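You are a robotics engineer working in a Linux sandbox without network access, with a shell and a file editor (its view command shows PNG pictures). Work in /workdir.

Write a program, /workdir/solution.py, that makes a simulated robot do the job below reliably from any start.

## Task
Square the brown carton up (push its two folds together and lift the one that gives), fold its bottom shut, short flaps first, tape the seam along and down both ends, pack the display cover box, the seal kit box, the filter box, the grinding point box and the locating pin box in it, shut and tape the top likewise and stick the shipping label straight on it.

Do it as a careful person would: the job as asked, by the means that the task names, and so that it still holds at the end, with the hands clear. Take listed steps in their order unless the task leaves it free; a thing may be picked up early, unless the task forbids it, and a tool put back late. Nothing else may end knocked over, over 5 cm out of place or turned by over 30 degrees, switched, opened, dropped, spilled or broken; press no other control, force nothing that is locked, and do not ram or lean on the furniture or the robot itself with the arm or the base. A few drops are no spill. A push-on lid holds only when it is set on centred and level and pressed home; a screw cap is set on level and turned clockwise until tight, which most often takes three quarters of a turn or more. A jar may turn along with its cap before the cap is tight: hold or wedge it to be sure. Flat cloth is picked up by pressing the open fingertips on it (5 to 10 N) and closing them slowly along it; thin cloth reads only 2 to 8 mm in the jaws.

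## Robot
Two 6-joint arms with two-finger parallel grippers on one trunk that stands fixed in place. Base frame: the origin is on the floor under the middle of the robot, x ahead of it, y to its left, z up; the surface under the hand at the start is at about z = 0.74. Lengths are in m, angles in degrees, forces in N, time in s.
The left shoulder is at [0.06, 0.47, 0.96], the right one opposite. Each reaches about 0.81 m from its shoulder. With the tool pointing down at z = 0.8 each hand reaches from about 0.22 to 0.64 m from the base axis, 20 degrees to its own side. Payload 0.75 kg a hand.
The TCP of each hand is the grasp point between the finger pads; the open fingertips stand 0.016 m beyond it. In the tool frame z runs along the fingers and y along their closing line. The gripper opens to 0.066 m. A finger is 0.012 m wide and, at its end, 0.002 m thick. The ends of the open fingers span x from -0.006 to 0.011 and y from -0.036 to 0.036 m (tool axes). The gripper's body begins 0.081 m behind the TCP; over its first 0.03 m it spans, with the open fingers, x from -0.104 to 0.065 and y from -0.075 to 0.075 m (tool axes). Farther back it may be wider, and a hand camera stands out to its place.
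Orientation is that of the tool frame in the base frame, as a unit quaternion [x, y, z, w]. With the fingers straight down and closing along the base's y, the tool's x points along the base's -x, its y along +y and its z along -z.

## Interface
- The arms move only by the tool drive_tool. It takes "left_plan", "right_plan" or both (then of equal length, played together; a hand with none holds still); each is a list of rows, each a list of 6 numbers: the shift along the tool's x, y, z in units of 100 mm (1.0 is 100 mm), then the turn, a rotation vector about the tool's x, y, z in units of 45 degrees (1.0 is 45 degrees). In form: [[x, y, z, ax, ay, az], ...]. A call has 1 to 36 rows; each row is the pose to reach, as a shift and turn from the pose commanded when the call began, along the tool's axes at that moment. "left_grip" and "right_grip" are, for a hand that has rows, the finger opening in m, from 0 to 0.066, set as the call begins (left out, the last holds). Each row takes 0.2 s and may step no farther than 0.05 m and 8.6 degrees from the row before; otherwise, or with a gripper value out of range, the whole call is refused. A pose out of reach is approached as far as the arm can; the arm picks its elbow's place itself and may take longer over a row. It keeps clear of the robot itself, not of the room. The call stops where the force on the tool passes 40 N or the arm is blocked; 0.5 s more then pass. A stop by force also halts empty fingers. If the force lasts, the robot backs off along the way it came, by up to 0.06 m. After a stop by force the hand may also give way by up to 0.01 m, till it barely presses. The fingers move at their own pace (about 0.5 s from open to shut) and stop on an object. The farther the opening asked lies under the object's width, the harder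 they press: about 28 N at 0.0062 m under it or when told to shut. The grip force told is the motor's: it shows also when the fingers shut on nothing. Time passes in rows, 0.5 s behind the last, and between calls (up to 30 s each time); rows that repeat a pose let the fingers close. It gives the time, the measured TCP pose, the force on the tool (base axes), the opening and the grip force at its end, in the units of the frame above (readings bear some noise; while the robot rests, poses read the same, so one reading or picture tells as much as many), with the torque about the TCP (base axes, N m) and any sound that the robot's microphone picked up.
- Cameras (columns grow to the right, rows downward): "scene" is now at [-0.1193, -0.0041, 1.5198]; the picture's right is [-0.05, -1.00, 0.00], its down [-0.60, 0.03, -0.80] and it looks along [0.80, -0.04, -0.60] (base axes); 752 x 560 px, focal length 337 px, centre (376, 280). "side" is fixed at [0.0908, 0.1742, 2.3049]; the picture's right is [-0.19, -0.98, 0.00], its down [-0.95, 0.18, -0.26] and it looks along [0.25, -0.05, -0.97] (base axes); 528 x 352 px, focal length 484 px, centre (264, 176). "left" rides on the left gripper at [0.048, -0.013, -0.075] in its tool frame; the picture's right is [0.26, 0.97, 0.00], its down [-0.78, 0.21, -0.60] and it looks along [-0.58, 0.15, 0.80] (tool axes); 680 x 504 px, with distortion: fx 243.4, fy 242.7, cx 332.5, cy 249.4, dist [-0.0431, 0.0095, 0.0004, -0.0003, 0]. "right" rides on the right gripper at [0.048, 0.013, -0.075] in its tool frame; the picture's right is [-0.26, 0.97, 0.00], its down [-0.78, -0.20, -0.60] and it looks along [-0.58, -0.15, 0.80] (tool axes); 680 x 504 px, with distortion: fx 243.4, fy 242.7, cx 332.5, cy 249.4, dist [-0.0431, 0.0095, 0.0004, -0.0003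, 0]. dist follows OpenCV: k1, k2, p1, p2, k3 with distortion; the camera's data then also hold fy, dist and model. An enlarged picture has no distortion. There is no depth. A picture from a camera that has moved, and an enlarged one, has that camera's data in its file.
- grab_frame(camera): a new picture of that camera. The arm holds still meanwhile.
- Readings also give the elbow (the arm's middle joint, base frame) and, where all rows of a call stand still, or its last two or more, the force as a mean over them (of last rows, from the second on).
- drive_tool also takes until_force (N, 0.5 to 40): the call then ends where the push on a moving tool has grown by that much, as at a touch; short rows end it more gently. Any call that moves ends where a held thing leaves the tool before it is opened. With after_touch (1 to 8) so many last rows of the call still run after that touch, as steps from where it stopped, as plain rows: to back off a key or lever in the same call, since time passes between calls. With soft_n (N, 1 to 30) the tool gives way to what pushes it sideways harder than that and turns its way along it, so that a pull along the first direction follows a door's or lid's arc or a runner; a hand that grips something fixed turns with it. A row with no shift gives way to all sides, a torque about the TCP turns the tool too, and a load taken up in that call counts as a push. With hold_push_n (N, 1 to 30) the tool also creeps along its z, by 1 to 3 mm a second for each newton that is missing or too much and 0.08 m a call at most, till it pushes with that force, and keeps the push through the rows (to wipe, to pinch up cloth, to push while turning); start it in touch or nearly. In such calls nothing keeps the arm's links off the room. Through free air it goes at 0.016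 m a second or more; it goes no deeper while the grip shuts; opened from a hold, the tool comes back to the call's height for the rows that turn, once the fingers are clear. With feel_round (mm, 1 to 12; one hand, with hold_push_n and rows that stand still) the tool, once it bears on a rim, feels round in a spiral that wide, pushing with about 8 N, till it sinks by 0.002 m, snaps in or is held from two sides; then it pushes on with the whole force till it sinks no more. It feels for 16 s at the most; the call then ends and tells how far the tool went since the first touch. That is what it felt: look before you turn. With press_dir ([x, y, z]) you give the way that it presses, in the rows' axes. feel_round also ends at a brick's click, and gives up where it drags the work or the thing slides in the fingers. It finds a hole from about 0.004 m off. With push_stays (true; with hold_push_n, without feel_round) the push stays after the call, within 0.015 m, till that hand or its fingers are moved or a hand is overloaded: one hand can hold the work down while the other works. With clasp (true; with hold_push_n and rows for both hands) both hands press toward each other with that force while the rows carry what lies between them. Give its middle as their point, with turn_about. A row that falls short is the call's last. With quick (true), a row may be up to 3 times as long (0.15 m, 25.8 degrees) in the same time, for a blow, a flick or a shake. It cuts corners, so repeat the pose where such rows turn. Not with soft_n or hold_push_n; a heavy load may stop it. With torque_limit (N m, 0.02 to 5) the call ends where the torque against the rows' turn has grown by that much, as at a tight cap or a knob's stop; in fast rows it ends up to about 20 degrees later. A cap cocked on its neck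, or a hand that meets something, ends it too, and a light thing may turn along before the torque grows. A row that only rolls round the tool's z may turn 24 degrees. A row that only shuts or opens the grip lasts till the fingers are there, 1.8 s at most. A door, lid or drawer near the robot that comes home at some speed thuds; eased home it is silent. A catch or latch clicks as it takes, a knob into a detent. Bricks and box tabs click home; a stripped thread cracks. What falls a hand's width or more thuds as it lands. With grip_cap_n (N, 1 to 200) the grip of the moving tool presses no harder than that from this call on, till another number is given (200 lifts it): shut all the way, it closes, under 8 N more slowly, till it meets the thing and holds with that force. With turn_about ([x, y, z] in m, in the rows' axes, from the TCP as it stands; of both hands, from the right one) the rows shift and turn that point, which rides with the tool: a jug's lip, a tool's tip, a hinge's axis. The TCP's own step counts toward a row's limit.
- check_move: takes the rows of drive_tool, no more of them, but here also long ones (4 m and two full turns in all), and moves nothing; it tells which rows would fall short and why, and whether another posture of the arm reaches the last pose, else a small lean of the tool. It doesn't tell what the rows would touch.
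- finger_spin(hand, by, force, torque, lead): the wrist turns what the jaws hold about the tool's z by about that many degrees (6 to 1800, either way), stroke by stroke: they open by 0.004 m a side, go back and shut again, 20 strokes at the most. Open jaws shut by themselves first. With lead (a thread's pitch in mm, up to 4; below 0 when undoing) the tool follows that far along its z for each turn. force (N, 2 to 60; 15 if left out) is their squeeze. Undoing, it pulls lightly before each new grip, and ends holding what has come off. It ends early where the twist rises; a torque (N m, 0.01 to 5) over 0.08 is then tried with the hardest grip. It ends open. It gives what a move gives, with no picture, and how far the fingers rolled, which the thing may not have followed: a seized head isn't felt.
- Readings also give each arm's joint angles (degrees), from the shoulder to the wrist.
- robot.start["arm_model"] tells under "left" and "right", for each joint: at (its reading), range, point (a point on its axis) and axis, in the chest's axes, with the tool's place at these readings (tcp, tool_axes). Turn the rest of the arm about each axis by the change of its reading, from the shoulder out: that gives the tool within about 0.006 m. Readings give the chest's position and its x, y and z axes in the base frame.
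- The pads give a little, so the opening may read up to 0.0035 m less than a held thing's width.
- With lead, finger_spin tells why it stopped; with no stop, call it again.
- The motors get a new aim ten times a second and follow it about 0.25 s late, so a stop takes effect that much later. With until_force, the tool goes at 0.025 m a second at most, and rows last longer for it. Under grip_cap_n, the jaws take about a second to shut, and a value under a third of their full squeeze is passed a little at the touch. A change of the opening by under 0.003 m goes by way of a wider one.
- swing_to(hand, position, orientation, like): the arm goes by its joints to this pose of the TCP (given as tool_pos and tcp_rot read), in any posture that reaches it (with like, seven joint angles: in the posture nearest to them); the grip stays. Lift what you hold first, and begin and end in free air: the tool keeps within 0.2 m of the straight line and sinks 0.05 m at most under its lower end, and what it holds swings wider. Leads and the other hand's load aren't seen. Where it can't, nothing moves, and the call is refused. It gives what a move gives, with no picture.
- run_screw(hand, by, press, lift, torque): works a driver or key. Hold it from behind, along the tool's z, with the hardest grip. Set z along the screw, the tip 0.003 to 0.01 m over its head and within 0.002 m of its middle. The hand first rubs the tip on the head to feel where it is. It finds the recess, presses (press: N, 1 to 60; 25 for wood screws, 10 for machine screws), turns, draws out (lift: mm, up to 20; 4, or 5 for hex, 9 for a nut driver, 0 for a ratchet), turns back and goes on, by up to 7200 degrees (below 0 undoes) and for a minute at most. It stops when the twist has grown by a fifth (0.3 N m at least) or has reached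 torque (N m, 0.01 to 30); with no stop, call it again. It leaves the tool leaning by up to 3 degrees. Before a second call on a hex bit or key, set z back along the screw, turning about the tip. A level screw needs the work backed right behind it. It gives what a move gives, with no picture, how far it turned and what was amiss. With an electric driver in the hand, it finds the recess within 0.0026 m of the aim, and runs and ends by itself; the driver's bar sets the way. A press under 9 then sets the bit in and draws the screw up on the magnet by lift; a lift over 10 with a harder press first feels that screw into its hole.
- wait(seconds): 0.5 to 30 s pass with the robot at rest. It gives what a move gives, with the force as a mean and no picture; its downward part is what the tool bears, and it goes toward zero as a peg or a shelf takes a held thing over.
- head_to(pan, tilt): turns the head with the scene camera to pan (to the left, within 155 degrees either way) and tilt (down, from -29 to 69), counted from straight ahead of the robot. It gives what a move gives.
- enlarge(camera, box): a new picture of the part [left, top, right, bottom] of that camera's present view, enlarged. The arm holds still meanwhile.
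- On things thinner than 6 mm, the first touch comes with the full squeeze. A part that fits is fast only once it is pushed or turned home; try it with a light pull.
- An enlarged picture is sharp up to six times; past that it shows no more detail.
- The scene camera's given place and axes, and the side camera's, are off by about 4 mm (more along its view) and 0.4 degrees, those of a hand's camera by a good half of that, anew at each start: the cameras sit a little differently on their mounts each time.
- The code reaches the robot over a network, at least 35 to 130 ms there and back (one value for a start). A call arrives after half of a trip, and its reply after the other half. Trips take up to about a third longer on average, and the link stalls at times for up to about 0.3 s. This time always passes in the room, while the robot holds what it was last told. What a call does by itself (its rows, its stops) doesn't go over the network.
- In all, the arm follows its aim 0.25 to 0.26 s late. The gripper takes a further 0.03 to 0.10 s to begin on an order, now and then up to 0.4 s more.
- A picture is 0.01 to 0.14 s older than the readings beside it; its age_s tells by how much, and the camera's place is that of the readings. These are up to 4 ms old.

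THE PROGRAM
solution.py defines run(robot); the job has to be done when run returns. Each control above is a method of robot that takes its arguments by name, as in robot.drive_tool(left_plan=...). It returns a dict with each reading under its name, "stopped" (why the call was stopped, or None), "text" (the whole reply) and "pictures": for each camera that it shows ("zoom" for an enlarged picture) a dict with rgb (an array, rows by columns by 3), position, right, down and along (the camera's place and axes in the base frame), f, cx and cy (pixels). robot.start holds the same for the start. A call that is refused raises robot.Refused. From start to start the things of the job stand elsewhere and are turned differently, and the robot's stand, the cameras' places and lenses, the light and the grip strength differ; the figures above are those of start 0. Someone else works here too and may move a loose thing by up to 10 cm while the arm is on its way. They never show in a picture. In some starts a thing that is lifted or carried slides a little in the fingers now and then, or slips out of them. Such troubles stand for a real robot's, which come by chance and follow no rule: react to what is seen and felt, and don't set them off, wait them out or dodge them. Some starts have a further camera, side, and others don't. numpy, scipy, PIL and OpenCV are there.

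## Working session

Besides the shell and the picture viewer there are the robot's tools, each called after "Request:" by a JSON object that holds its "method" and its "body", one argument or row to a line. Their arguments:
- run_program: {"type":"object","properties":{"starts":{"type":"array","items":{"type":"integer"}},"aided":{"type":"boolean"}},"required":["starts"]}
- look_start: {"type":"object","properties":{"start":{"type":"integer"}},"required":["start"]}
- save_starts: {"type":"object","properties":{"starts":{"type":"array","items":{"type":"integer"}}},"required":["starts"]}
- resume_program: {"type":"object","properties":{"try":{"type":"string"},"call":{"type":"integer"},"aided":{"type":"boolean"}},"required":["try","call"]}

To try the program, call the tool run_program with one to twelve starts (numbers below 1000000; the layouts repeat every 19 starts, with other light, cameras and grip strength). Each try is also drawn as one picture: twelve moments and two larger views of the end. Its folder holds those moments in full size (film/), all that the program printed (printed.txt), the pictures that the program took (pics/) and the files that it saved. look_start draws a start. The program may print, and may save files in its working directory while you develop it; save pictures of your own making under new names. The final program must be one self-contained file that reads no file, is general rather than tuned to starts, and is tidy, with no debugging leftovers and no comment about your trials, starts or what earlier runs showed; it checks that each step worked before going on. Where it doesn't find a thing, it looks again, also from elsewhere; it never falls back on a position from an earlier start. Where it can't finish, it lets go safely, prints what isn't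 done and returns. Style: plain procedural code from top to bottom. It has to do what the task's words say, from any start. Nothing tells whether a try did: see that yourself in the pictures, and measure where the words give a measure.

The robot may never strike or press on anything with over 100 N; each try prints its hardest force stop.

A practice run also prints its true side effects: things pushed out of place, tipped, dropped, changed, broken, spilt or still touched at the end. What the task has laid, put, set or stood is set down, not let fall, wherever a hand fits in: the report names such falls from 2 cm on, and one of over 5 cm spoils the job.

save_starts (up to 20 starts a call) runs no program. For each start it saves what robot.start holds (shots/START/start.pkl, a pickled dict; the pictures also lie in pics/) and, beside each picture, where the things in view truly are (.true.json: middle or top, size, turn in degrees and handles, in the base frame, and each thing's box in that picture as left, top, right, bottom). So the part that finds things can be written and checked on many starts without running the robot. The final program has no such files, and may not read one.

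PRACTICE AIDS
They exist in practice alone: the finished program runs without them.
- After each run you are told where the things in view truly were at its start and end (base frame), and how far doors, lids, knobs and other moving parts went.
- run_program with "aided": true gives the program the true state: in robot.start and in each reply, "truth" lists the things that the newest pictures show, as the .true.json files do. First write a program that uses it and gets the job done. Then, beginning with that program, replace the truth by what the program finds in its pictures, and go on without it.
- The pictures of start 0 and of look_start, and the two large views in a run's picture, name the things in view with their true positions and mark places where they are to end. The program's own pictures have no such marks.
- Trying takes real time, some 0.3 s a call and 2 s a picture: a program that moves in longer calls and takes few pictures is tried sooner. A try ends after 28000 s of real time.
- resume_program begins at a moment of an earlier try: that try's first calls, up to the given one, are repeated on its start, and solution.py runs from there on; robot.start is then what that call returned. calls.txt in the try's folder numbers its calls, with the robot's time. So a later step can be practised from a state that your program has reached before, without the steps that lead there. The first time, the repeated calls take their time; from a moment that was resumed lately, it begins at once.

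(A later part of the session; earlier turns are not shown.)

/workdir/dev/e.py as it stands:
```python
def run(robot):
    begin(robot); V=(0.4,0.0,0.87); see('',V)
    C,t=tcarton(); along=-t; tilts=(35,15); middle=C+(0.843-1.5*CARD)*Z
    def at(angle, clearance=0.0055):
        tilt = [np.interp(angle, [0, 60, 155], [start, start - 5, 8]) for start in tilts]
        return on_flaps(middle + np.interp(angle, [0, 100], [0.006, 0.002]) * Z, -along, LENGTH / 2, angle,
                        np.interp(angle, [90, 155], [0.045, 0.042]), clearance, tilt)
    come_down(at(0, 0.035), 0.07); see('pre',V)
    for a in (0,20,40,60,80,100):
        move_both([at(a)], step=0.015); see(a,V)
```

```bash
cd /workdir; ls; wc -l src/*.py; cat mk.sh show.sh; cat src/a_core.py
```

```text
__pycache__
dev
last.sh
mk.sh
mont.py
pics
runs
shots
show.sh
solution.py
src
start0
  307 src/a_core.py
    6 src/b_dims.py
   49 src/d_turn.py
   89 src/dbg.py
   87 src/e_flaps.py
  132 src/f_tape.py
  127 src/g_pack.py
  797 total
# mk.sh [run call]
cd /workdir
if [ -n "$1" ]; then grep -m1 "^RESUME=($2," /workdir/runs/$1*/states.txt > /tmp/res.txt || echo NO STATE; else : > /tmp/res.txt; fi
cat src/[a-z]_*.py src/dbg.py /tmp/res.txt dev/e.py > solution.py; python3 -m py_compile solution.py
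# show.sh cols scale [runs back]
for d in $(/workdir/last.sh ${3:-1}); do echo $d; cat $d/log.txt 2>/dev/null | sed 's/ [a-zA-Z]*f=-*0\.[0-9]//g'; tail -c 1500 $d/printed.txt; done
d=$(/workdir/last.sh); cd $d/pics; python3 /workdir/mont.py /tmp/a.png ${1:-3} ${2:-0.8} $(ls *.png | grep -v ^000 | grep -v scene)
"""Square a flat carton, tape its bottom, pack five boxes, tape its top and label it."""
import cv2
import numpy as np
from scipy import ndimage, optimize
from scipy.spatial.transform import Rotation

X, Y, Z = np.eye(3)
NO_PUSH = np.zeros(3)
HANDS = ("left", "right")
SIDE = {"left": 1.0, "right": -1.0}
TABLE = 0.74
TIP = 0.016                      # fingertips beyond the TCP

state = {}


class Trouble(Exception):
    """A step did not work and the job cannot go on."""


# ---------------------------------------------------------------- geometry

def vec(*values):
    return np.array(values, float)


def unit(v):
    return np.asarray(v, float) / np.linalg.norm(v)


def sin(degrees):
    return np.sin(np.radians(degrees))


def cos(degrees):
    return np.cos(np.radians(degrees))


def heading(v):
    return np.degrees(np.arctan2(v[1], v[0]))


def level(degrees):
    return vec(cos(degrees), sin(degrees), 0)


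def wrap(degrees, period=360):
    return (degrees + period / 2) % period - period / 2


def rot(axis, degrees):
    return Rotation.from_rotvec(unit(axis) * np.radians(degrees)).as_matrix()


def angle_between(a, b):
    return np.degrees(Rotation.from_matrix(a.T @ b).magnitude())


def frame(z, y):
    """Tool axes with the fingers along z, closing as nearly along y as can be."""
    z = unit(z)
    y = unit(y - z * (y @ z))
    return np.column_stack([np.cross(y, z), y, z])


def aim(azimuth, pitch, roll=0.0):
    """Tool axes with the fingers toward an azimuth, pitched below the horizontal."""
    return rot(Z, azimuth) @ rot(Y, pitch) @ rot(X, roll) @ rot(Y, 90)


def pose(position, axes, push=NO_PUSH):
    """A TCP pose, with the force that the hand is to exert there."""
    return np.asarray(position, float), axes, np.asarray(push, float)


def tip_at(point, axes, push=NO_PUSH):
    return pose(point - TIP * axes[:, 2], axes, push)


def shifted(start, shift, push=NO_PUSH):
    return pose(start[0] + shift, start[1], push)


def turned(start, centre, turn, shift=0.0):
    return pose(centre + shift + turn @ (start[0] - centre), turn @ start[1], turn @ start[2])


def blend(a, b, k):
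    turn = Rotation.from_matrix(a[1].T @ b[1]).as_rotvec()
    return a[0] + k * (b[0] - a[0]), a[1] @ Rotation.from_rotvec(k * turn).as_matrix(), a[2] + k * (b[2] - a[2])


# ---------------------------------------------------------------- the arms

SHOULDER = vec(0.06, -0.47, 0.96)
UPPER_ARM, FOREARM, WRIST_TO_TCP = vec(0.0595, 0, 0.3), 0.3, 0.1997
JOINT_LOW, JOINT_HIGH = vec(-175, -104, 2, -175, -105, -175), vec(175, 70, 178, 175, 126, 175)
STIFFNESS = vec(78, 260, 210, 70, 130, 25)          # N m / rad
SAG, SAG_PER_LEVER = vec(0, -0.3, 0.6, 0, 0, 0), vec(0, -2.65, 0, -2.6, -1.8, 0)
FRICTION, FRICTION_PER_LEVER = vec(0.26, 0, 0.42, 0.19, 0.16, 0.3), vec(0, 1.5, 0, 0, 0, 0)
FLANGE = rot(Y, 90)
REACH = 0.575                                       # shoulder to wrist, elbow still bent


def mirror(hand):
    return np.diag([1.0, -SIDE[hand], 1.0])


def forward(hand, q):
    """TCP position and axes for six joint angles, and each joint's place and axis."""
    m = mirror(hand)
    place, axes, joints = SHOULDER, np.eye(3), []
    links = (0 * X, UPPER_ARM, FOREARM * X, 0 * X, 0 * X, WRIST_TO_TCP * X)
    for axis, angle, link in zip((Z, Y, Y, X, Y, X), q - vec(0, 0, 90, 0, 0, 0), links):
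        joints.append((m @ place, -SIDE[hand] * m @ axes @ axis))
        axes = axes @ rot(axis, angle)
        place = place + axes @ link
    return m @ place, m @ axes @ FLANGE @ m, joints


def wrist_reach(hand, target):
    return np.linalg.norm(target[0] - WRIST_TO_TCP * target[1][:, 2] - mirror(hand) @ SHOULDER)


def within_reach(hand, target):
    """The pose, leaned about its fingertips toward the shoulder as far as the arm needs."""
    tip = target[0] + TIP * target[1][:, 2]
    axis = np.cross(-target[1][:, 2], mirror(hand) @ SHOULDER - tip)
    for lean in range(60):
        leaned = tip_at(tip, rot(axis, lean) @ target[1], target[2])
        if wrist_reach(hand, leaned) < REACH:
            break
    return leaned


def easy_line(hand, point, line):
    """Of a line's two directions, the one that twists the wrist less."""
    return line if np.cross(Z, point - mirror(hand) @ SHOULDER) @ line > 0 else -line


def inverse(hand, target, like=None):
    """Joint angles for a pose; of the two wrist postures the one nearer to like."""
    m = mirror(hand)
    axes = m @ target[1] @ m
    wrist = m @ target[0] - WRIST_TO_TCP * axes[:, 2] - SHOULDER
    upper = np.linalg.norm(UPPER_ARM)
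    span = np.clip(np.linalg.norm(wrist), 0.05, upper + FOREARM - 1e-4)
    rise = np.arctan2(wrist[2], np.hypot(wrist[0], wrist[1]))
    upper_rise = np.degrees(rise + np.arccos((upper ** 2 + span ** 2 - FOREARM ** 2) / (2 * upper * span)))
    fore_rise = np.degrees(rise - np.arccos((FOREARM ** 2 + span ** 2 - upper ** 2) / (2 * FOREARM * span)))
    shoulder = np.degrees(np.arctan2(UPPER_ARM[2], UPPER_ARM[0])) - upper_rise
    w = (rot(Z, heading(wrist)) @ rot(Y, -fore_rise)).T @ axes @ FLANGE.T
    roll, bend, twist = np.degrees([np.arctan2(w[1, 0], -w[2, 0]), np.arccos(np.clip(w[0, 0], -1, 1)),
                                    np.arctan2(w[0, 1], w[0, 2])])
    if like is not None and abs(wrap(roll - like[3])) > 90:
        roll, bend, twist = wrap(roll + 180), -bend, wrap(twist + 180)
    return vec(heading(wrist), shoulder, 90 - fore_rise - shoulder, roll, bend, twist)


def torques(joints, point, force):
    return np.array([np.cross(point - place, force) @ axis for place, axis in joints])


def joint_angles(hand):
    return np.delete(state["readings"][hand + "_joint angles"], 2)


def measured(hand):
    readings = state["readings"]
    return pose(readings[hand + "_tool_pos"], Rotation.from_quat(readings[hand + "_tcp_rot"]).as_matrix())


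def fingertip(hand):
    position, axes, _ = measured(hand)
    return position + TIP * axes[:, 2]


def wanted(hand):
    return state[hand]["want"]


def opening(hand):
    return state["readings"][hand + "_grip_width"]


def felt(hand):
    return np.array(state["readings"][hand + "_force"])


def call(name, **arguments):
    reply = getattr(state["robot"], name)(**arguments)
    state["readings"].update({key: value for key, value in reply.items() if key != "pictures"})
    return reply


def wait(seconds):
    call("wait", seconds=seconds)


def forget_command(hand):
    """Take the pose that the hand is in as the commanded one."""
    here = measured(hand)
    state[hand].update(want=here, command=here, goal=joint_angles(hand), way=np.zeros(6), trim=np.zeros(6))


def begin(robot):
    state.update(robot=robot, readings={key: value for key, value in robot.start.items() if key != "pictures"})
    for hand in HANDS:
        state[hand] = {"load": None, "contact": TIP * Z}
        forget_command(hand)


def command_for(hand, arm, target):
    """The pose to command so that the soft joints come to rest at target; updates arm."""
    q = inverse(hand, target, arm["goal"])
    position, axes, joints = forward(hand, q)
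    lever = torques(joints, position, Z)
    goal = q + np.degrees(torques(joints, position + axes @ arm["contact"], target[2]) / STIFFNESS)
    arm["way"] = np.clip(arm["way"] + wrap(goal - arm["goal"]) / 0.15, -1, 1)
    arm["trim"] = arm["trim"] * np.exp(-np.linalg.norm(target[0] - arm["want"][0]) / 0.25)
    q = goal + arm["trim"] - SAG - SAG_PER_LEVER * lever + arm["way"] * (FRICTION + FRICTION_PER_LEVER * abs(lever))
    if arm["load"]:
        weight, centre = arm["load"]
        q = q + np.degrees(torques(joints, position + axes @ centre, weight * Z) / STIFFNESS)
    arm.update(want=target, goal=goal, command=pose(*forward(hand, q)[:2]))


def subdivide(paths, step, turn):
    """Cut paths of equal length into rows that are played together."""
    rows = []
    for i in range(1, len(next(iter(paths.values())))):
        parts = max(max(np.linalg.norm(path[i][0] - path[i - 1][0]) / step,
                        angle_between(path[i][1], path[i - 1][1]) / turn,
                        np.linalg.norm(path[i][2] - path[i - 1][2]) / 6, 1) for path in paths.values())
        for k in np.linspace(0, 1, int(np.ceil(parts - 1e-6)) + 1)[1:]:
            rows.append({hand: blend(path[i - 1], path[i], k) for hand, path in paths.items()})
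    return rows


def move(left=None, right=None, step=0.035, turn=7.0, **options):
    """Lead one or both hands through a pose or a list of poses. Returns why it stopped, or None."""
    paths = {hand: [wanted(hand)] + (path if isinstance(path, list) else [path])
             for hand, path in zip(HANDS, (left, right)) if path is not None}
    length = max(map(len, paths.values()))
    paths = {hand: path + path[-1:] * (length - len(path)) for hand, path in paths.items()}
    arms, rows = {hand: state[hand] for hand in paths}, []
    for targets in subdivide(paths, step, turn):
        before, arms = arms, {hand: dict(arm) for hand, arm in arms.items()}
        for hand in arms:
            command_for(hand, arms[hand], targets[hand])
        commands = subdivide({hand: [before[hand]["command"], arms[hand]["command"]] for hand in arms}, 0.049, 8.5)
        rows += [{hand: dict(arms[hand], command=command[hand]) for hand in arms} for command in commands]
    while rows:
        batch, rows = rows[:36], rows[36:]
        plans = {}
        for hand in paths:
            position, axes, _ = state[hand]["command"]
            plans[hand + "_plan"] = [
                np.r_[axes.T @ (row[hand]["command"][0] - position) / 0.1,
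                      Rotation.from_matrix(axes.T @ row[hand]["command"][1]).as_rotvec(degrees=True) / 45].tolist()
                for row in batch]
        stopped = call("drive_tool", **plans, **options)["stopped"]
        if stopped:
            for hand in paths:
                forget_command(hand)
            return stopped
        state.update(batch[-1])
    return None


def move_both(poses, **options):
    """Like move, for a list of {hand: pose}."""
    return move(**{hand: [each[hand] for each in poses] for hand in poses[0]}, **options)


def settle(*hands, tolerance=0.002):
    """Take out what is left between the wanted and the measured pose of free hands."""
    off = [hand for hand in hands if np.linalg.norm(measured(hand)[0] - wanted(hand)[0]) > tolerance]
    for hand in off:
        arm = state[hand]
        error = wrap(arm["goal"] - inverse(hand, measured(hand), arm["goal"]))
        arm.update(trim=arm["trim"] + error, way=np.clip(arm["way"] + error / 0.15, -1, 1))
    if off:
        move(**{hand: wanted(hand) for hand in off})


def shift(hand, by, **options):
    return move(**{hand: shifted(wanted(hand), by)}, **options)


def grip(hand, width, **options):
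    return move(**{hand: wanted(hand), hand + "_grip": width}, **options)


def swing(hand, target):
    """Go to a pose by the joints; this also makes the commanded pose known exactly."""
    q = inverse(hand, target)
    arm = dict(state[hand], goal=joint_angles(hand), trim=np.zeros(6))
    arm.update(way=np.sign(q - arm["goal"]), goal=q)
    command_for(hand, arm, target)
    stopped = call("swing_to", hand=hand, position=arm["command"][0].tolist(),
                   orientation=Rotation.from_matrix(arm["command"][1]).as_quat().tolist(),
                   like=np.insert(q, 2, 0).tolist())["stopped"]
    state[hand] = arm
    if stopped:
        forget_command(hand)
    return stopped
```

```bash
cd /workdir; cat src/b_dims.py src/d_turn.py src/e_flaps.py src/dbg.py; cat dev/e.py
```

```text
# ---------------------------------------------------------------- the carton

LENGTH, WIDTH, HEIGHT = 0.227, 0.1575, 0.103        # outside, squared up
LONG_FLAP, SHORT_FLAP, CARD = 0.076, 0.066, 0.0035


# ---------------------------------------------------------------- turning the carton between both hands

CLAMP_OPENING, CLAMP_FORCE = 0.05, 7


def clamp(centre, across, half, line, lift, force=0.0, gap=0.0):
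    """Both hands' open fingertips on opposite walls, set in a row along line, wrists raised by lift."""
    poses = {}
    for hand in HANDS:
        inward = -SIDE[hand] * across
        axes = frame(inward, SIDE[hand] * line)
        axes = axes @ rot(Y, lift)
        lead = max(edge * axes[:, 0] @ inward for edge in (-0.006, 0.011))
        poses[hand] = tip_at(centre - inward * (half + lead + gap), axes, force * inward)
    return poses


def take_between(hold):
    """Come down on both sides and close in; hold gives the poses for a force and a gap."""
    apart = hold(0, 0.025)
    for hand in HANDS:
        swing(hand, shifted(apart[hand], 0.1 * Z))
    move_both([apart], left_grip=CLAMP_OPENING, right_grip=CLAMP_OPENING)
    settle(*HANDS)
    return move_both([hold(0, 0), hold(CLAMP_FORCE, 0)], step=0.008)


def release_between(hold):
    move_both([hold(0, 0), hold(0, 0.03)], step=0.01)
    move_both([{hand: shifted(wanted(hand), 0.14 * Z + 0.04 * SIDE[hand] * Y) for hand in HANDS}])


def turn_over(centre, along, goal, goal_along):
    """From standing on its open top flaps to standing on its taped bottom."""
    def hold(place, along, angle, force, gap=0.0):
        across = np.cross(Z, along)
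        return clamp(place, across, WIDTH / 2, rot(across, 20 - angle) @ -along, -30 * cos(angle), force, gap)

    off_middle = 0.022
    start, end = centre + (TABLE + LONG_FLAP + HEIGHT / 2 - off_middle) * Z, goal + (TABLE + HEIGHT / 2 + off_middle) * Z
    air = (centre + goal) / 2 + (TABLE + 0.19) * Z
    take_between(lambda force, gap: hold(start, along, 0, force, gap))
    move_both([hold(start + 0.04 * Z, along, 0, CLAMP_FORCE)]
              + [hold(air, level(-5), angle, CLAMP_FORCE) for angle in range(0, 181, 10)]
              + [hold(end + 0.03 * Z, goal_along, 180, CLAMP_FORCE)], step=0.02)
    move_both([hold(end - 0.003 * Z, goal_along, 180, CLAMP_FORCE)], step=0.006)
    release_between(lambda force, gap: hold(end - 0.003 * Z, goal_along, 180, force, gap))


# ---------------------------------------------------------------- flaps
# A flap's angle is 0 upright, 90 shut, and below 0 opened outward.

FLAP_FORCE = 2.8                        # what a crease resists with, at the fingertips


def flap_point(hinge, out, angle, radius, clearance):
    """A point at radius along a flap, by clearance off its outer face."""
    return hinge + radius * (cos(angle) * Z - sin(angle) * out) + clearance * (cos(angle) * out + sin(angle) * Z)


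def leaning(out, tilt, line):
    """Fingers down, closing along line, with the wrist tilted toward out."""
    return rot(np.cross(Z, out), tilt) @ frame(-Z, line)


def on_flaps(middle, out, half, angle, radius, clearance, tilts, force=0.0, swerve=(0, 0)):
    """Both hands' shut fingertips at two opposite flaps; out points to the left hand's, middle lies between the hinges."""
    poses = {}
    for hand, tilt, turn in zip(HANDS, np.broadcast_to(tilts, 2), swerve):
        outward = SIDE[hand] * out
        hinge = middle + outward * (half - CARD / 2)
        axes = rot(Z, turn) @ leaning(outward, tilt, easy_line(hand, hinge, out))
        push = -force * (cos(angle) * outward + sin(angle) * Z)
        poses[hand] = within_reach(hand, tip_at(flap_point(hinge, outward, angle, radius, clearance), axes, push))
    return poses


def raised(poses, by):
    return {hand: within_reach(hand, shifted(target, by * Z)) for hand, target in poses.items()}


def come_down(poses, height):
    for hand in HANDS:
        swing(hand, raised(poses, height)[hand])
    move_both([poses], left_grip=0, right_grip=0)
    settle(*HANDS)


def fold_short_flaps(centre, along, top, tilts):
    """Bend both far in, so that they spring back to about level."""
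    middle = centre + (top - 1.5 * CARD) * Z

    def at(angle, clearance=0.004, force=FLAP_FORCE):
        tilt = [np.interp(angle, [0, 60, 155], [start, start - 5, 8]) for start in tilts]
        return on_flaps(middle + np.interp(angle, [0, 60, 100], [0.004, 0.006, 0.002]) * Z, -along, LENGTH / 2, angle,
                        np.interp(angle, [60, 90, 155], [0.05, 0.047, 0.044]), clearance, tilt, force)

    come_down(at(0, 0.035, 0), 0.07)
    move_both([at(0, force=0), at(20), at(40)], step=0.012); see(40)
    settle(*HANDS)
    move_both([at(60), at(80)], step=0.012); see(80)
    settle(*HANDS)
    move_both([at(angle) for angle in (100, 115, 130, 145, 158)], step=0.012); see('155')
    wait(15)
    move_both([at(angle, force=0) for angle in (130, 100, 70)] + [raised(at(70, force=0), 0.1)])


def spread_long_flaps(centre, along):
    middle = centre + (TABLE + HEIGHT - CARD / 2) * Z

    def at(angle, clearance=-0.006):
        return on_flaps(middle, np.cross(Z, along), WIDTH / 2, angle, 0.055, clearance, np.interp(angle, [-60, 0], [15, 32]))

    come_down(at(0, -0.035), 0.08)
    move_both([at(angle) for angle in range(0, -121, -15)], step=0.015)
    wait(3)
    move_both([at(angle) for angle in (-90, -60, -40)] + [raised(at(-40), 0.1)])


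def fold_long_flaps(centre, along, top, start):
    """Shut both from the angle start, and leave the left hand pressing on both."""
    across = np.cross(Z, along)
    middle = centre + (top - CARD / 2) * Z

    def at(angle, radius=0.05, force=FLAP_FORCE):
        return on_flaps(middle + np.interp(angle, [-60, 0, 90], [0, 0.006, 0]) * Z, across, WIDTH / 2, angle, radius, 0.0055, 45,
                        force, (10, 40))

    come_down(at(start - 35, 0.09 if start else 0.06, 0), 0.09); see('pre')
    move_both([at(angle) for angle in np.linspace(start, 90, 2 + int(90 - start) // 15)] + [at(90, force=7)], step=0.015); see('90')
    axes, point = aim(heading(along) - 35, 50), centre + top * Z - 0.075 * along
    move(left=[shifted(at(90)["left"], 0.008 * Z), tip_at(point + 0.025 * across + 0.014 * Z, axes)], step=0.015)
    move(left=[tip_at(point + 0.014 * Z, axes), tip_at(point + 0.003 * Z, axes, -14 * Z)], left_grip=0.066, step=0.008)
    move(right=[shifted(at(90)["right"], 0.03 * Z), shifted(at(90)["right"], 0.1 * Z - 0.1 * Y)])

# ================================================================ DEV
import builtins, pickle, base64, json
np.set_printoptions(precision=4, suppress=True, linewidth=200)
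A=vec
def print(*a):
    with open('log.txt','a') as f: builtins.print(*a,file=f)
RESUME=None
DEV={'n':0,'truth':None}
def _dump():
    st={k:v for k,v in state.items() if k not in('robot',)}
    st['readings']={k:v for k,v in state['readings'].items() if k not in('truth','text','arm_model')}
    st={k:v for k,v in st.items() if not k.startswith('pic')}
    with open('states.txt','a') as f: f.write('RESUME=(%d,%r)\n'%(DEV['n'],base64.b64encode(pickle.dumps(st)).decode()))
_call=call
def call(name,**kw):
    _dump(); r=_call(name,**kw); DEV['n']+=1
    if r.get('truth') is not None and r.get('pictures'): DEV['truth']=r['truth']
    if r.get('stopped'): print('STOP',DEV['n'],name,r['stopped'])
    if 'out of reach' in r['text'] or 'stopped in row' in r['text']: print('  SHORT',DEV['n'],[l for l in r['text'].split('\n') if 'out of reach' in l or 'stopped in row' in l])
    h=[l for l in r['text'].split('\n') if l.startswith('heard')]
    if h: print('  ',DEV['n'],h[0])
    return r
_begin=begin
def begin(robot):
    _begin(robot); DEV['truth']=robot.start.get('truth')
    if RESUME:
        DEV['n']=RESUME[0]; st=pickle.loads(base64.b64decode(RESUME[1]))
        if 'cmd' in st:
            state['readings']={**st['last'],**state['readings']}
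            for h in HANDS: state[h]['command']=pose(*st['cmd'][h])
            state['view']=st.get('view')
        else: state.update(st)
def mark(name): _dump(); print('MARK',name,DEV['n'],'t',state['readings']['time'])
def thing(n):
    for t in DEV['truth'] or []:
        if t['name']==n: return t
def dproject(pic,P):
    d=np.asarray(P,float)-pic['position']
    return np.stack([pic['cx']+pic['f']*(d@pic['right'])/(d@pic['along']),pic['cy']+pic['f']*(d@pic['down'])/(d@pic['along'])],-1)
def dzoom(P,rad):
    pic=state['view']; c=dproject(pic,P); h=pic['f']*rad/((np.asarray(P)-pic['position'])@pic['along'])
    H,W=560,752
    box=[max(0,c[0]-h*W/H),max(0,c[1]-h),min(W,c[0]+h*W/H),min(H,c[1]+h)]
    return call('enlarge',camera='scene',box=[int(round(v)) for v in box])['pictures']['zoom']
def cart(tag=''):
    o={}
    for t in DEV['truth'] or []:
        n=t['name']
        if n=='brown carton': o['C']=(t['centre'],t['yaw'],t['tilt'])
        elif n.startswith('brown carton') and 'now' in t: o[''.join(w[0] for w in n.split()[2:]).replace('f','F',1) if n.split()[2]=='front' else ''.join(w[0] for w in n.split()[2:])]=t['now']
    print(tag,' '.join('%s=%s'%kv for kv in sorted(o.items())))
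def rep(tag='',hands=HANDS):
    for h in ([hands] if isinstance(hands,str) else hands):
        p,R,_=measured(h); c,C,_=wanted(h)
        print(tag,h[0],'tip',fingertip(h).round(3),'err',((p-c)*1000).round(),'rot',np.degrees(Rotation.from_matrix(R@C.T).as_rotvec()).round(1),'F',felt(h).round(),'w',opening(h),'q',joint_angles(h).round(0))
def see(t='',C=(0.42,0.0,0.9),r=0.2): rep(t); dzoom(A(*C),r); cart()
def tbox():
    t=thing('brown carton inside'); return A(*t['top'][:2],0.0),-level(t['yaw'])

def gun_true(tag=''):
    g=thing('red tape gun'); p,R,_=measured('right')
    if g is None: print(tag,'no gun'); return
    if 'handles' not in g: print(tag,g); return
    h=A(*g['handles'][0]); d=A(*g['centre'])-h; v=-R[:,1]
    for i in range(3):
        u=unit(d-0.017*v); v=unit(v-u*(u@v))
    G=np.column_stack([u,v,np.cross(u,v)])
    print(tag,'roller',(h+G@ROLLER).round(3),'u',u.round(2),'yaw',g['yaw'],'tilt',g['tilt'],'gam',np.degrees(np.arctan2(-R[:,2]@G[:,2],R[:,2]@u)).round(1),'g',(G.T@(p-h)).round(3),'pry',np.degrees(np.arcsin(-u@R[:,1])).round(1),'w',opening('right'))
    return h,G
def gunframe(t,al):
    u=-(cos(al)*t+sin(al)*Z); w=np.cross(Z,t); return np.column_stack([u,np.cross(w,u),w])
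def gun_set(r,G):
    state['gun']=(r,G); state['right'].update(contact=r,load=(4.5,r+G@(A(0.12,0.005,0)-ROLLER)))
def gun_cal(tag='cal'):
    h,G=gun_true(tag); p,R,_=measured('right'); gun_set(R.T@(h+G@ROLLER-p),R.T@G)
def gun_tool(Pr,t,al,push=NO_PUSH):
    r,G=state['gun']; R=gunframe(t,al)@G.T; return pose(Pr-R@r,R,push)
def tcarton():
    f=thing('brown carton'); l=level(f['yaw']); w=np.cross(Z,l); c=A(*f['centre'])
    o=[A(*t['centre']) for t in DEV['truth'] if t['name'].startswith('brown carton') and 'centre' in t]
    w=w*np.sign(w@(np.mean(o,0)-c)); b=thing('brown carton back wall')
    c=(c+A(*b['centre']))/2 if b else c+0.077*w
    return c*[1,1,0],(l if l[0]<0 else -l)
def glook(tag,C,t,P=(0.45,-0.05,0.98),r=0.19):
    dzoom(A(*P),r); o=gun_true(tag); w=np.cross(Z,t)
    if o: d=o[0]+o[1]@ROLLER-C; print('   s %.3f lat %.3f z %.3f'%(d@t,d@w,d[2]),'al %.0f'%np.degrees(np.arctan2(-o[1][2,0],-o[1][:,0]@t)),'F',felt('right'),'err',((measured('right')[0]-wanted('right')[0])*1000).round())
def roller_read():
    p,R,_=measured('right'); return p+R@state['gun'][0]
def run(robot):
    begin(robot); V=(0.4,0.0,0.87); see('',V)
    C,t=tcarton(); along=-t; tilts=(35,15); middle=C+(0.843-1.5*CARD)*Z
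    def at(angle, clearance=0.0055):
        tilt = [np.interp(angle, [0, 60, 155], [start, start - 5, 8]) for start in tilts]
        return on_flaps(middle + np.interp(angle, [0, 100], [0.006, 0.002]) * Z, -along, LENGTH / 2, angle,
                        np.interp(angle, [90, 155], [0.045, 0.042]), clearance, tilt)
    come_down(at(0, 0.035), 0.07); see('pre',V)
    for a in (0,20,40,60,80,100):
        move_both([at(a)], step=0.015); see(a,V)
```

```bash
cd /workdir; cat src/f_tape.py src/g_pack.py
```

```text
# ---------------------------------------------------------------- the tape gun
# Gun axes: u from the handle to the roller, v toward the roll's side, w along the roller.

ROLLER = vec(0.232, -0.037, 0)          # from the middle of the handle
ROLLER_RADIUS = 0.012
GUN_WEIGHT, GUN_MASS_CENTRE = 4.5, vec(0.11, 0.005, 0)
GUN_GRIP = vec(0.045, 0, -0.005)
GUN_HEIGHT = TABLE + 0.029
GUN_DROOP = 45                          # lifted, it turns in the jaws until its tail meets the gripper
GUN_LEAN = 3                            # keeps it against that stop when it is pressed down
TAPE_PUSH = 11
TAPE_DOWN = 0.058                       # how far the roller runs on each end wall


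def carry_gun(axes, roller):
    """Note the gun's axes and its roller's place in the tool frame."""
    state["gun"] = axes, roller
    state["right"].update(contact=roller, load=(GUN_WEIGHT, roller + axes @ (GUN_MASS_CENTRE - ROLLER)))


def gun_axes(run, rise):
    """The gun running along run, handle ahead and raised by rise."""
    u, w = -cos(rise) * run - sin(rise) * Z, np.cross(Z, run)
    return rot(run, -GUN_LEAN) @ np.column_stack([u, np.cross(w, u), w])


def roller_at(point, run, rise, push=NO_PUSH):
    axes, roller = state["gun"]
    tool = gun_axes(run, rise) @ axes.T
    return pose(point - tool @ roller, tool, push)


def roller_place():
    position, axes, _ = measured("right")
    return position + axes @ state["gun"][1]


def gun_arc(handle, u):
    """Poses of the right hand from the lying gun's handle up round its nose."""
    v = np.cross(Z, u)
    axes = frame(-Z, -v)
    twist = inverse("right", pose(handle, axes))[5] % 360 - 360
    axes = rot(Z, min(0, twist + 171)) @ axes
    start = handle + GUN_GRIP[0] * u + GUN_GRIP[2] * Z
    nose = start + (ROLLER[0] + ROLLER_RADIUS - GUN_GRIP[0]) * u
    return [pose(nose + rot(v, angle) @ (start - nose), axes) for angle in np.linspace(0, GUN_DROOP, 6)]


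def take_gun(handle, u):
    arc = gun_arc(handle, u)
    swing("right", shifted(arc[0], 0.1 * Z))
    move(right=arc[0], right_grip=0.055)
    settle("right")
    grip("right", 0, grip_cap_n=12)
    lying = frame(Z, np.cross(Z, u))
    axes = arc[0][1].T @ rot(lying[:, 1], GUN_DROOP) @ lying
    carry_gun(axes, axes @ (ROLLER - GUN_GRIP))
    move(right=arc[1:] + [shifted(arc[0], 0.22 * Z)], step=0.025)
    grip("right", 0, grip_cap_n=200)


def put_gun_back(handle, u):
    arc = gun_arc(handle, u)
    move(right=[pose(arc[0][0] + 0.27 * Z, rot(Z, -100) @ arc[0][1]), shifted(arc[-1], 0.08 * Z), arc[-1]], step=0.03)
    state["right"].update(contact=TIP * Z, load=None)
    move(right=arc[-2::-1], step=0.015)
    grip("right", 0.055)
    shift("right", 0.15 * Z)


def roll_tape(top, run):
    """One strip up the far end, along the seam and down the near end. top is the middle of the seam."""
    def roll(along, up, rise, push=NO_PUSH):
        move(right=roller_at(top + along * run + up * Z, run, rise, push), step=0.009)
        place = roller_place() - top
        print('roll %.3f %.3f %.0f'%(along,up,rise),push.round(),'-> %.3f %.3f'%(place@run,place[2]),felt('right'))
        return place @ run, place[2]

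    reach = LENGTH / 2 + ROLLER_RADIUS
    wall, up = -reach, -TAPE_DOWN
    for _ in range(4):
        before, (wall, _) = wall, roll(wall, up, 90, TAPE_PUSH * run)
        if abs(wall - before) < 0.003:
            break
    glook('wall',top,run)
    while up < 0.035:
        up += 0.012
        along, _ = roll(wall, up, 90, TAPE_PUSH * run)
        if up > -0.02 and along - wall > 0.008:
            break
        wall = along
    glook('over',top,run)
    origin = wall + reach
    along = origin - reach + 0.022
    roll(along, up, 75)
    for _ in range(3):
        before, (_, up) = up, roll(along, up, 75, -TAPE_PUSH * Z)
        if abs(up - before) < 0.003:
            break
    glook('top',top,run)
    stepped_aside = False
    while along < origin + reach + 0.03:
        along += 0.02 if along < origin + 0.075 else 0.006
        rise = np.interp(along - origin, [-0.04, 0.08], [75, 40])
        _, height = roll(along, up, rise, -TAPE_PUSH * Z)
        if along > origin + 0.07 and height < up - 0.007:
            break
        up = height
        if along > origin - 0.07 and not stepped_aside:
            glook('aside',top,run)
            hold_beside_seam(top, run)
            stepped_aside = True
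            mark('aside')
    glook('edge',top,run,(0.33,-0.03,0.95))
    wall, down = roller_place() @ run - top @ run, height
    wall, _ = roll(wall, down, 40, -TAPE_PUSH * run)
    for down in np.linspace(down, up - ROLLER_RADIUS - TAPE_DOWN, 5)[1:]:
        wall, _ = roll(wall, down, 40, -TAPE_PUSH * run)
    glook('down',top,run,(0.33,-0.03,0.95)); mark('down')
    for rise in (50,60,70):
        wall, _ = roll(wall, down, rise, -0.5*TAPE_PUSH * run); glook('cut',top,run,(0.33,-0.03,0.95))
    roll(wall+0.04, down, 70)
    roll(wall+0.05, 0.05, 70)


def hold_beside_seam(top, run):
    left = np.cross(run, Z)
    axes, point = aim(heading(-left), 35), top + 0.058 * left
    move(left=[shifted(measured("left"), 0.04 * Z), tip_at(point + 0.04 * Z, axes), tip_at(point, axes),
               tip_at(point, axes, -18 * Z)], step=0.025)


# ---------------------------------------------------------------- packing

FLOOR = TABLE + 2 * CARD + 0.001
# name: length, width, height, hand, place in the carton (along, across), and whether it lies on the first box
BOXES = {
    "display cover box": (0.110, 0.058, 0.024, "left", (0.0, 0.0), False),
    "seal kit box": (0.050, 0.050, 0.025, "left", (0.068, 0.015), False),
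    "filter box": (0.060, 0.036, 0.036, "left", (0.0, 0.033), True),
    "grinding point box": (0.055, 0.045, 0.022, "left", (-0.068, 0.015), False),
    "locating pin box": (0.055, 0.040, 0.028, "right", (0.0, -0.034), True),
}
GRIP_DEPTH = 0.013                      # fingertips under a box's top


def hull(width):
    """Points on the hand in the tool frame, with the fingers that far apart."""
    points = []
    for back in np.linspace(0, 0.09, 7):
        for x in (-min(0.006 + 0.36 * back, 0.026), min(0.011 + 0.46 * back, 0.034)):
            points += [(x, side * (width / 2 + min(0.003 + 0.3 * back, 0.022)), back) for side in (-1, 1)]
    points += [(x, y, back) for x in (-0.028, 0.028) for y in np.linspace(-0.075, 0.075, 7) for back in (0.097, 0.125)]
    points += [(x, y, back) for y in (-0.024, 0.024)
               for x, back in ((-0.065, 0.105), (-0.085, 0.1), (-0.104, 0.113), (-0.1, 0.15), (0.05, 0.08), (0.065, 0.09),
                               (0.06, 0.12), (0.04, 0.16), (0.04, 0.22), (-0.04, 0.22))]
    return np.array(points) * vec(1, 1, -1) + TIP * Z


def block(centre, along, length, width, top):
    """Something that stands on the table, for the hand to keep clear of."""
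    return centre[:2], np.array([along[:2], np.cross(Z, along)[:2]]), vec(length, width) / 2, top


def clearance(target, points, blocks):
    points = target[0] + points @ target[1].T
    least = points[:, 2].min() - TABLE + 0.02
    for centre, axes, half, top in blocks:
        out = np.column_stack([abs((points[:, :2] - centre) @ axes.T) - half, points[:, 2] - top])
        least = min(least, (np.linalg.norm(np.maximum(out, 0), axis=1) + np.minimum(out.max(axis=1), 0)).min())
    return least


def feasible(hand, target):
    q = inverse(hand, target)
    return wrist_reach(hand, target) < REACH and (q > JOINT_LOW + 8).all() and (q < JOINT_HIGH - 8).all() and q[4] > 12


def open_carton_blocks(centre, along):
    across = np.cross(Z, along)
    blocks = []
    for side in (-1, 1):
        blocks += [block(centre + side * along * (LENGTH / 2 - CARD + 0.05), along, 0.1, WIDTH, TABLE + HEIGHT + SHORT_FLAP),
                   block(centre + side * across * (WIDTH / 2 - CARD + 0.04), along, LENGTH, 0.08, TABLE + HEIGHT),
                   block(centre + side * across * (WIDTH / 2 + 0.055), along, LENGTH, 0.04, TABLE + HEIGHT + 0.02)]
    return blocks


def grasps(name, place, along, blocks):
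    """Ways to take a box that lies at place: cost, pitch, gripped width and pose."""
    length, width, height, hand = BOXES[name][:4]
    found = []
    for line, size in ((np.cross(Z, along), width), (along, length)):
        if size > max(width, 0.055):
            continue
        points = hull(min(size + 0.02, 0.066))
        for side in (-1, 1):
            for pitch in range(-50, 51, 5):
                axes = frame(-Z, side * line) @ rot(Y, pitch)
                target = tip_at(place + (TABLE + height - GRIP_DEPTH) * Z + 0.008 * axes[:, 2] * vec(1, 1, 0), axes)
                if feasible(hand, target) and feasible(hand, shifted(target, 0.06 * Z)):
                    room = clearance(target, points, blocks)
                    found.append((abs(pitch) * 0.15 + (size - width) * 1000 + 2500 * max(0.012 - room, 0), pitch, size, target))
    return found


def placings(name, centre, along, blocks):
    """Ways to hold a box over its place in the carton: cost, pitch, roll and pose."""
    length, width, height, hand, (ahead, aside), stacked = BOXES[name]
    across = np.cross(Z, along)
    rest = centre + ahead * along + aside * across + (FLOOR + stacked * 0.024) * Z
    points, found = hull(width + 0.008), []
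    for line in (along, -along) + ((across, -across) if length < 0.1 else ()):
        for pitch in range(-40, 41, 5):
            for roll in range(-20, 21, 5):
                axes = frame(-Z, line) @ rot(X, roll) @ rot(Y, pitch)
                target = tip_at(rest + (height - GRIP_DEPTH + width / 2 * abs(sin(roll))) * Z, axes)
                if wrist_reach(hand, target) < REACH:
                    room = clearance(target, points, blocks)
                    if room > -0.005 and feasible(hand, target):
                        found.append((2500 * max(0.012 - room, 0), pitch, roll, target))
    return found


def plan_transfer(name, place, lying, others, centre, along, inside):
    """The best pair of a grasp and a hold over the box's place in the carton."""
    takes, puts = grasps(name, place, lying, others), placings(name, centre, along, inside)
    pairs = [(take[0] + put[0] + 0.05 * (put[2] ** 2 + (take[1] - put[1]) ** 2), take, put) for take in takes for put in puts]
    return min(pairs, key=lambda pair: pair[0], default=None)


def pack_box(name, centre, along, inside):
    length, width, height, hand, (ahead, aside), stacked = BOXES[name]
    place, lying, others = locate_box(name)
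    cost, (_, pitch, size, take), (_, put_pitch, roll, put) = plan_transfer(name, place, lying, others, centre, along, inside)
    print(name, 'cost %.0f' % cost, pitch, put_pitch, roll, size)
    travel = TABLE + HEIGHT + SHORT_FLAP + 0.05

    def over(target, height):
        return within_reach(hand, shifted(target, (height - target[0][2]) * Z))

    swing(hand, over(take, TABLE + 0.16))
    move(**{hand: shifted(take, 0.04 * Z), hand + "_grip": min(size + 0.02, 0.066)})
    settle(hand)
    move(**{hand: take}, step=0.015)
    grip(hand, 0); rep('grip', hand)
    middle = shifted(put, -0.01 * np.sign(ahead) * along)
    move(**{hand: [shifted(take, 0.04 * Z), over(take, travel)]}); rep('up', hand)
    swing(hand, over(middle, travel + 0.01))
    lift = 0.008 if stacked or not ahead else 0.032
    move(**{hand: [over(middle, TABLE + HEIGHT), shifted(middle, lift * Z), shifted(put, lift * Z)]}, step=0.02)
    settle(hand)
    move(**{hand: put}, until_force=20); rep('put', hand); dzoom(centre+0.82*Z,0.16)
    grip(hand, min(size + 0.008, 0.066))
    move(**{hand: [shifted(put, 0.03 * Z), shifted(middle, 0.045 * Z), over(middle, travel)]}, step=0.025)
    inside.append(block(centre + ahead * along + aside * np.cross(Z, along), np.cross(Z, along), length, width,
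                        FLOOR + height + stacked * 0.024))
```

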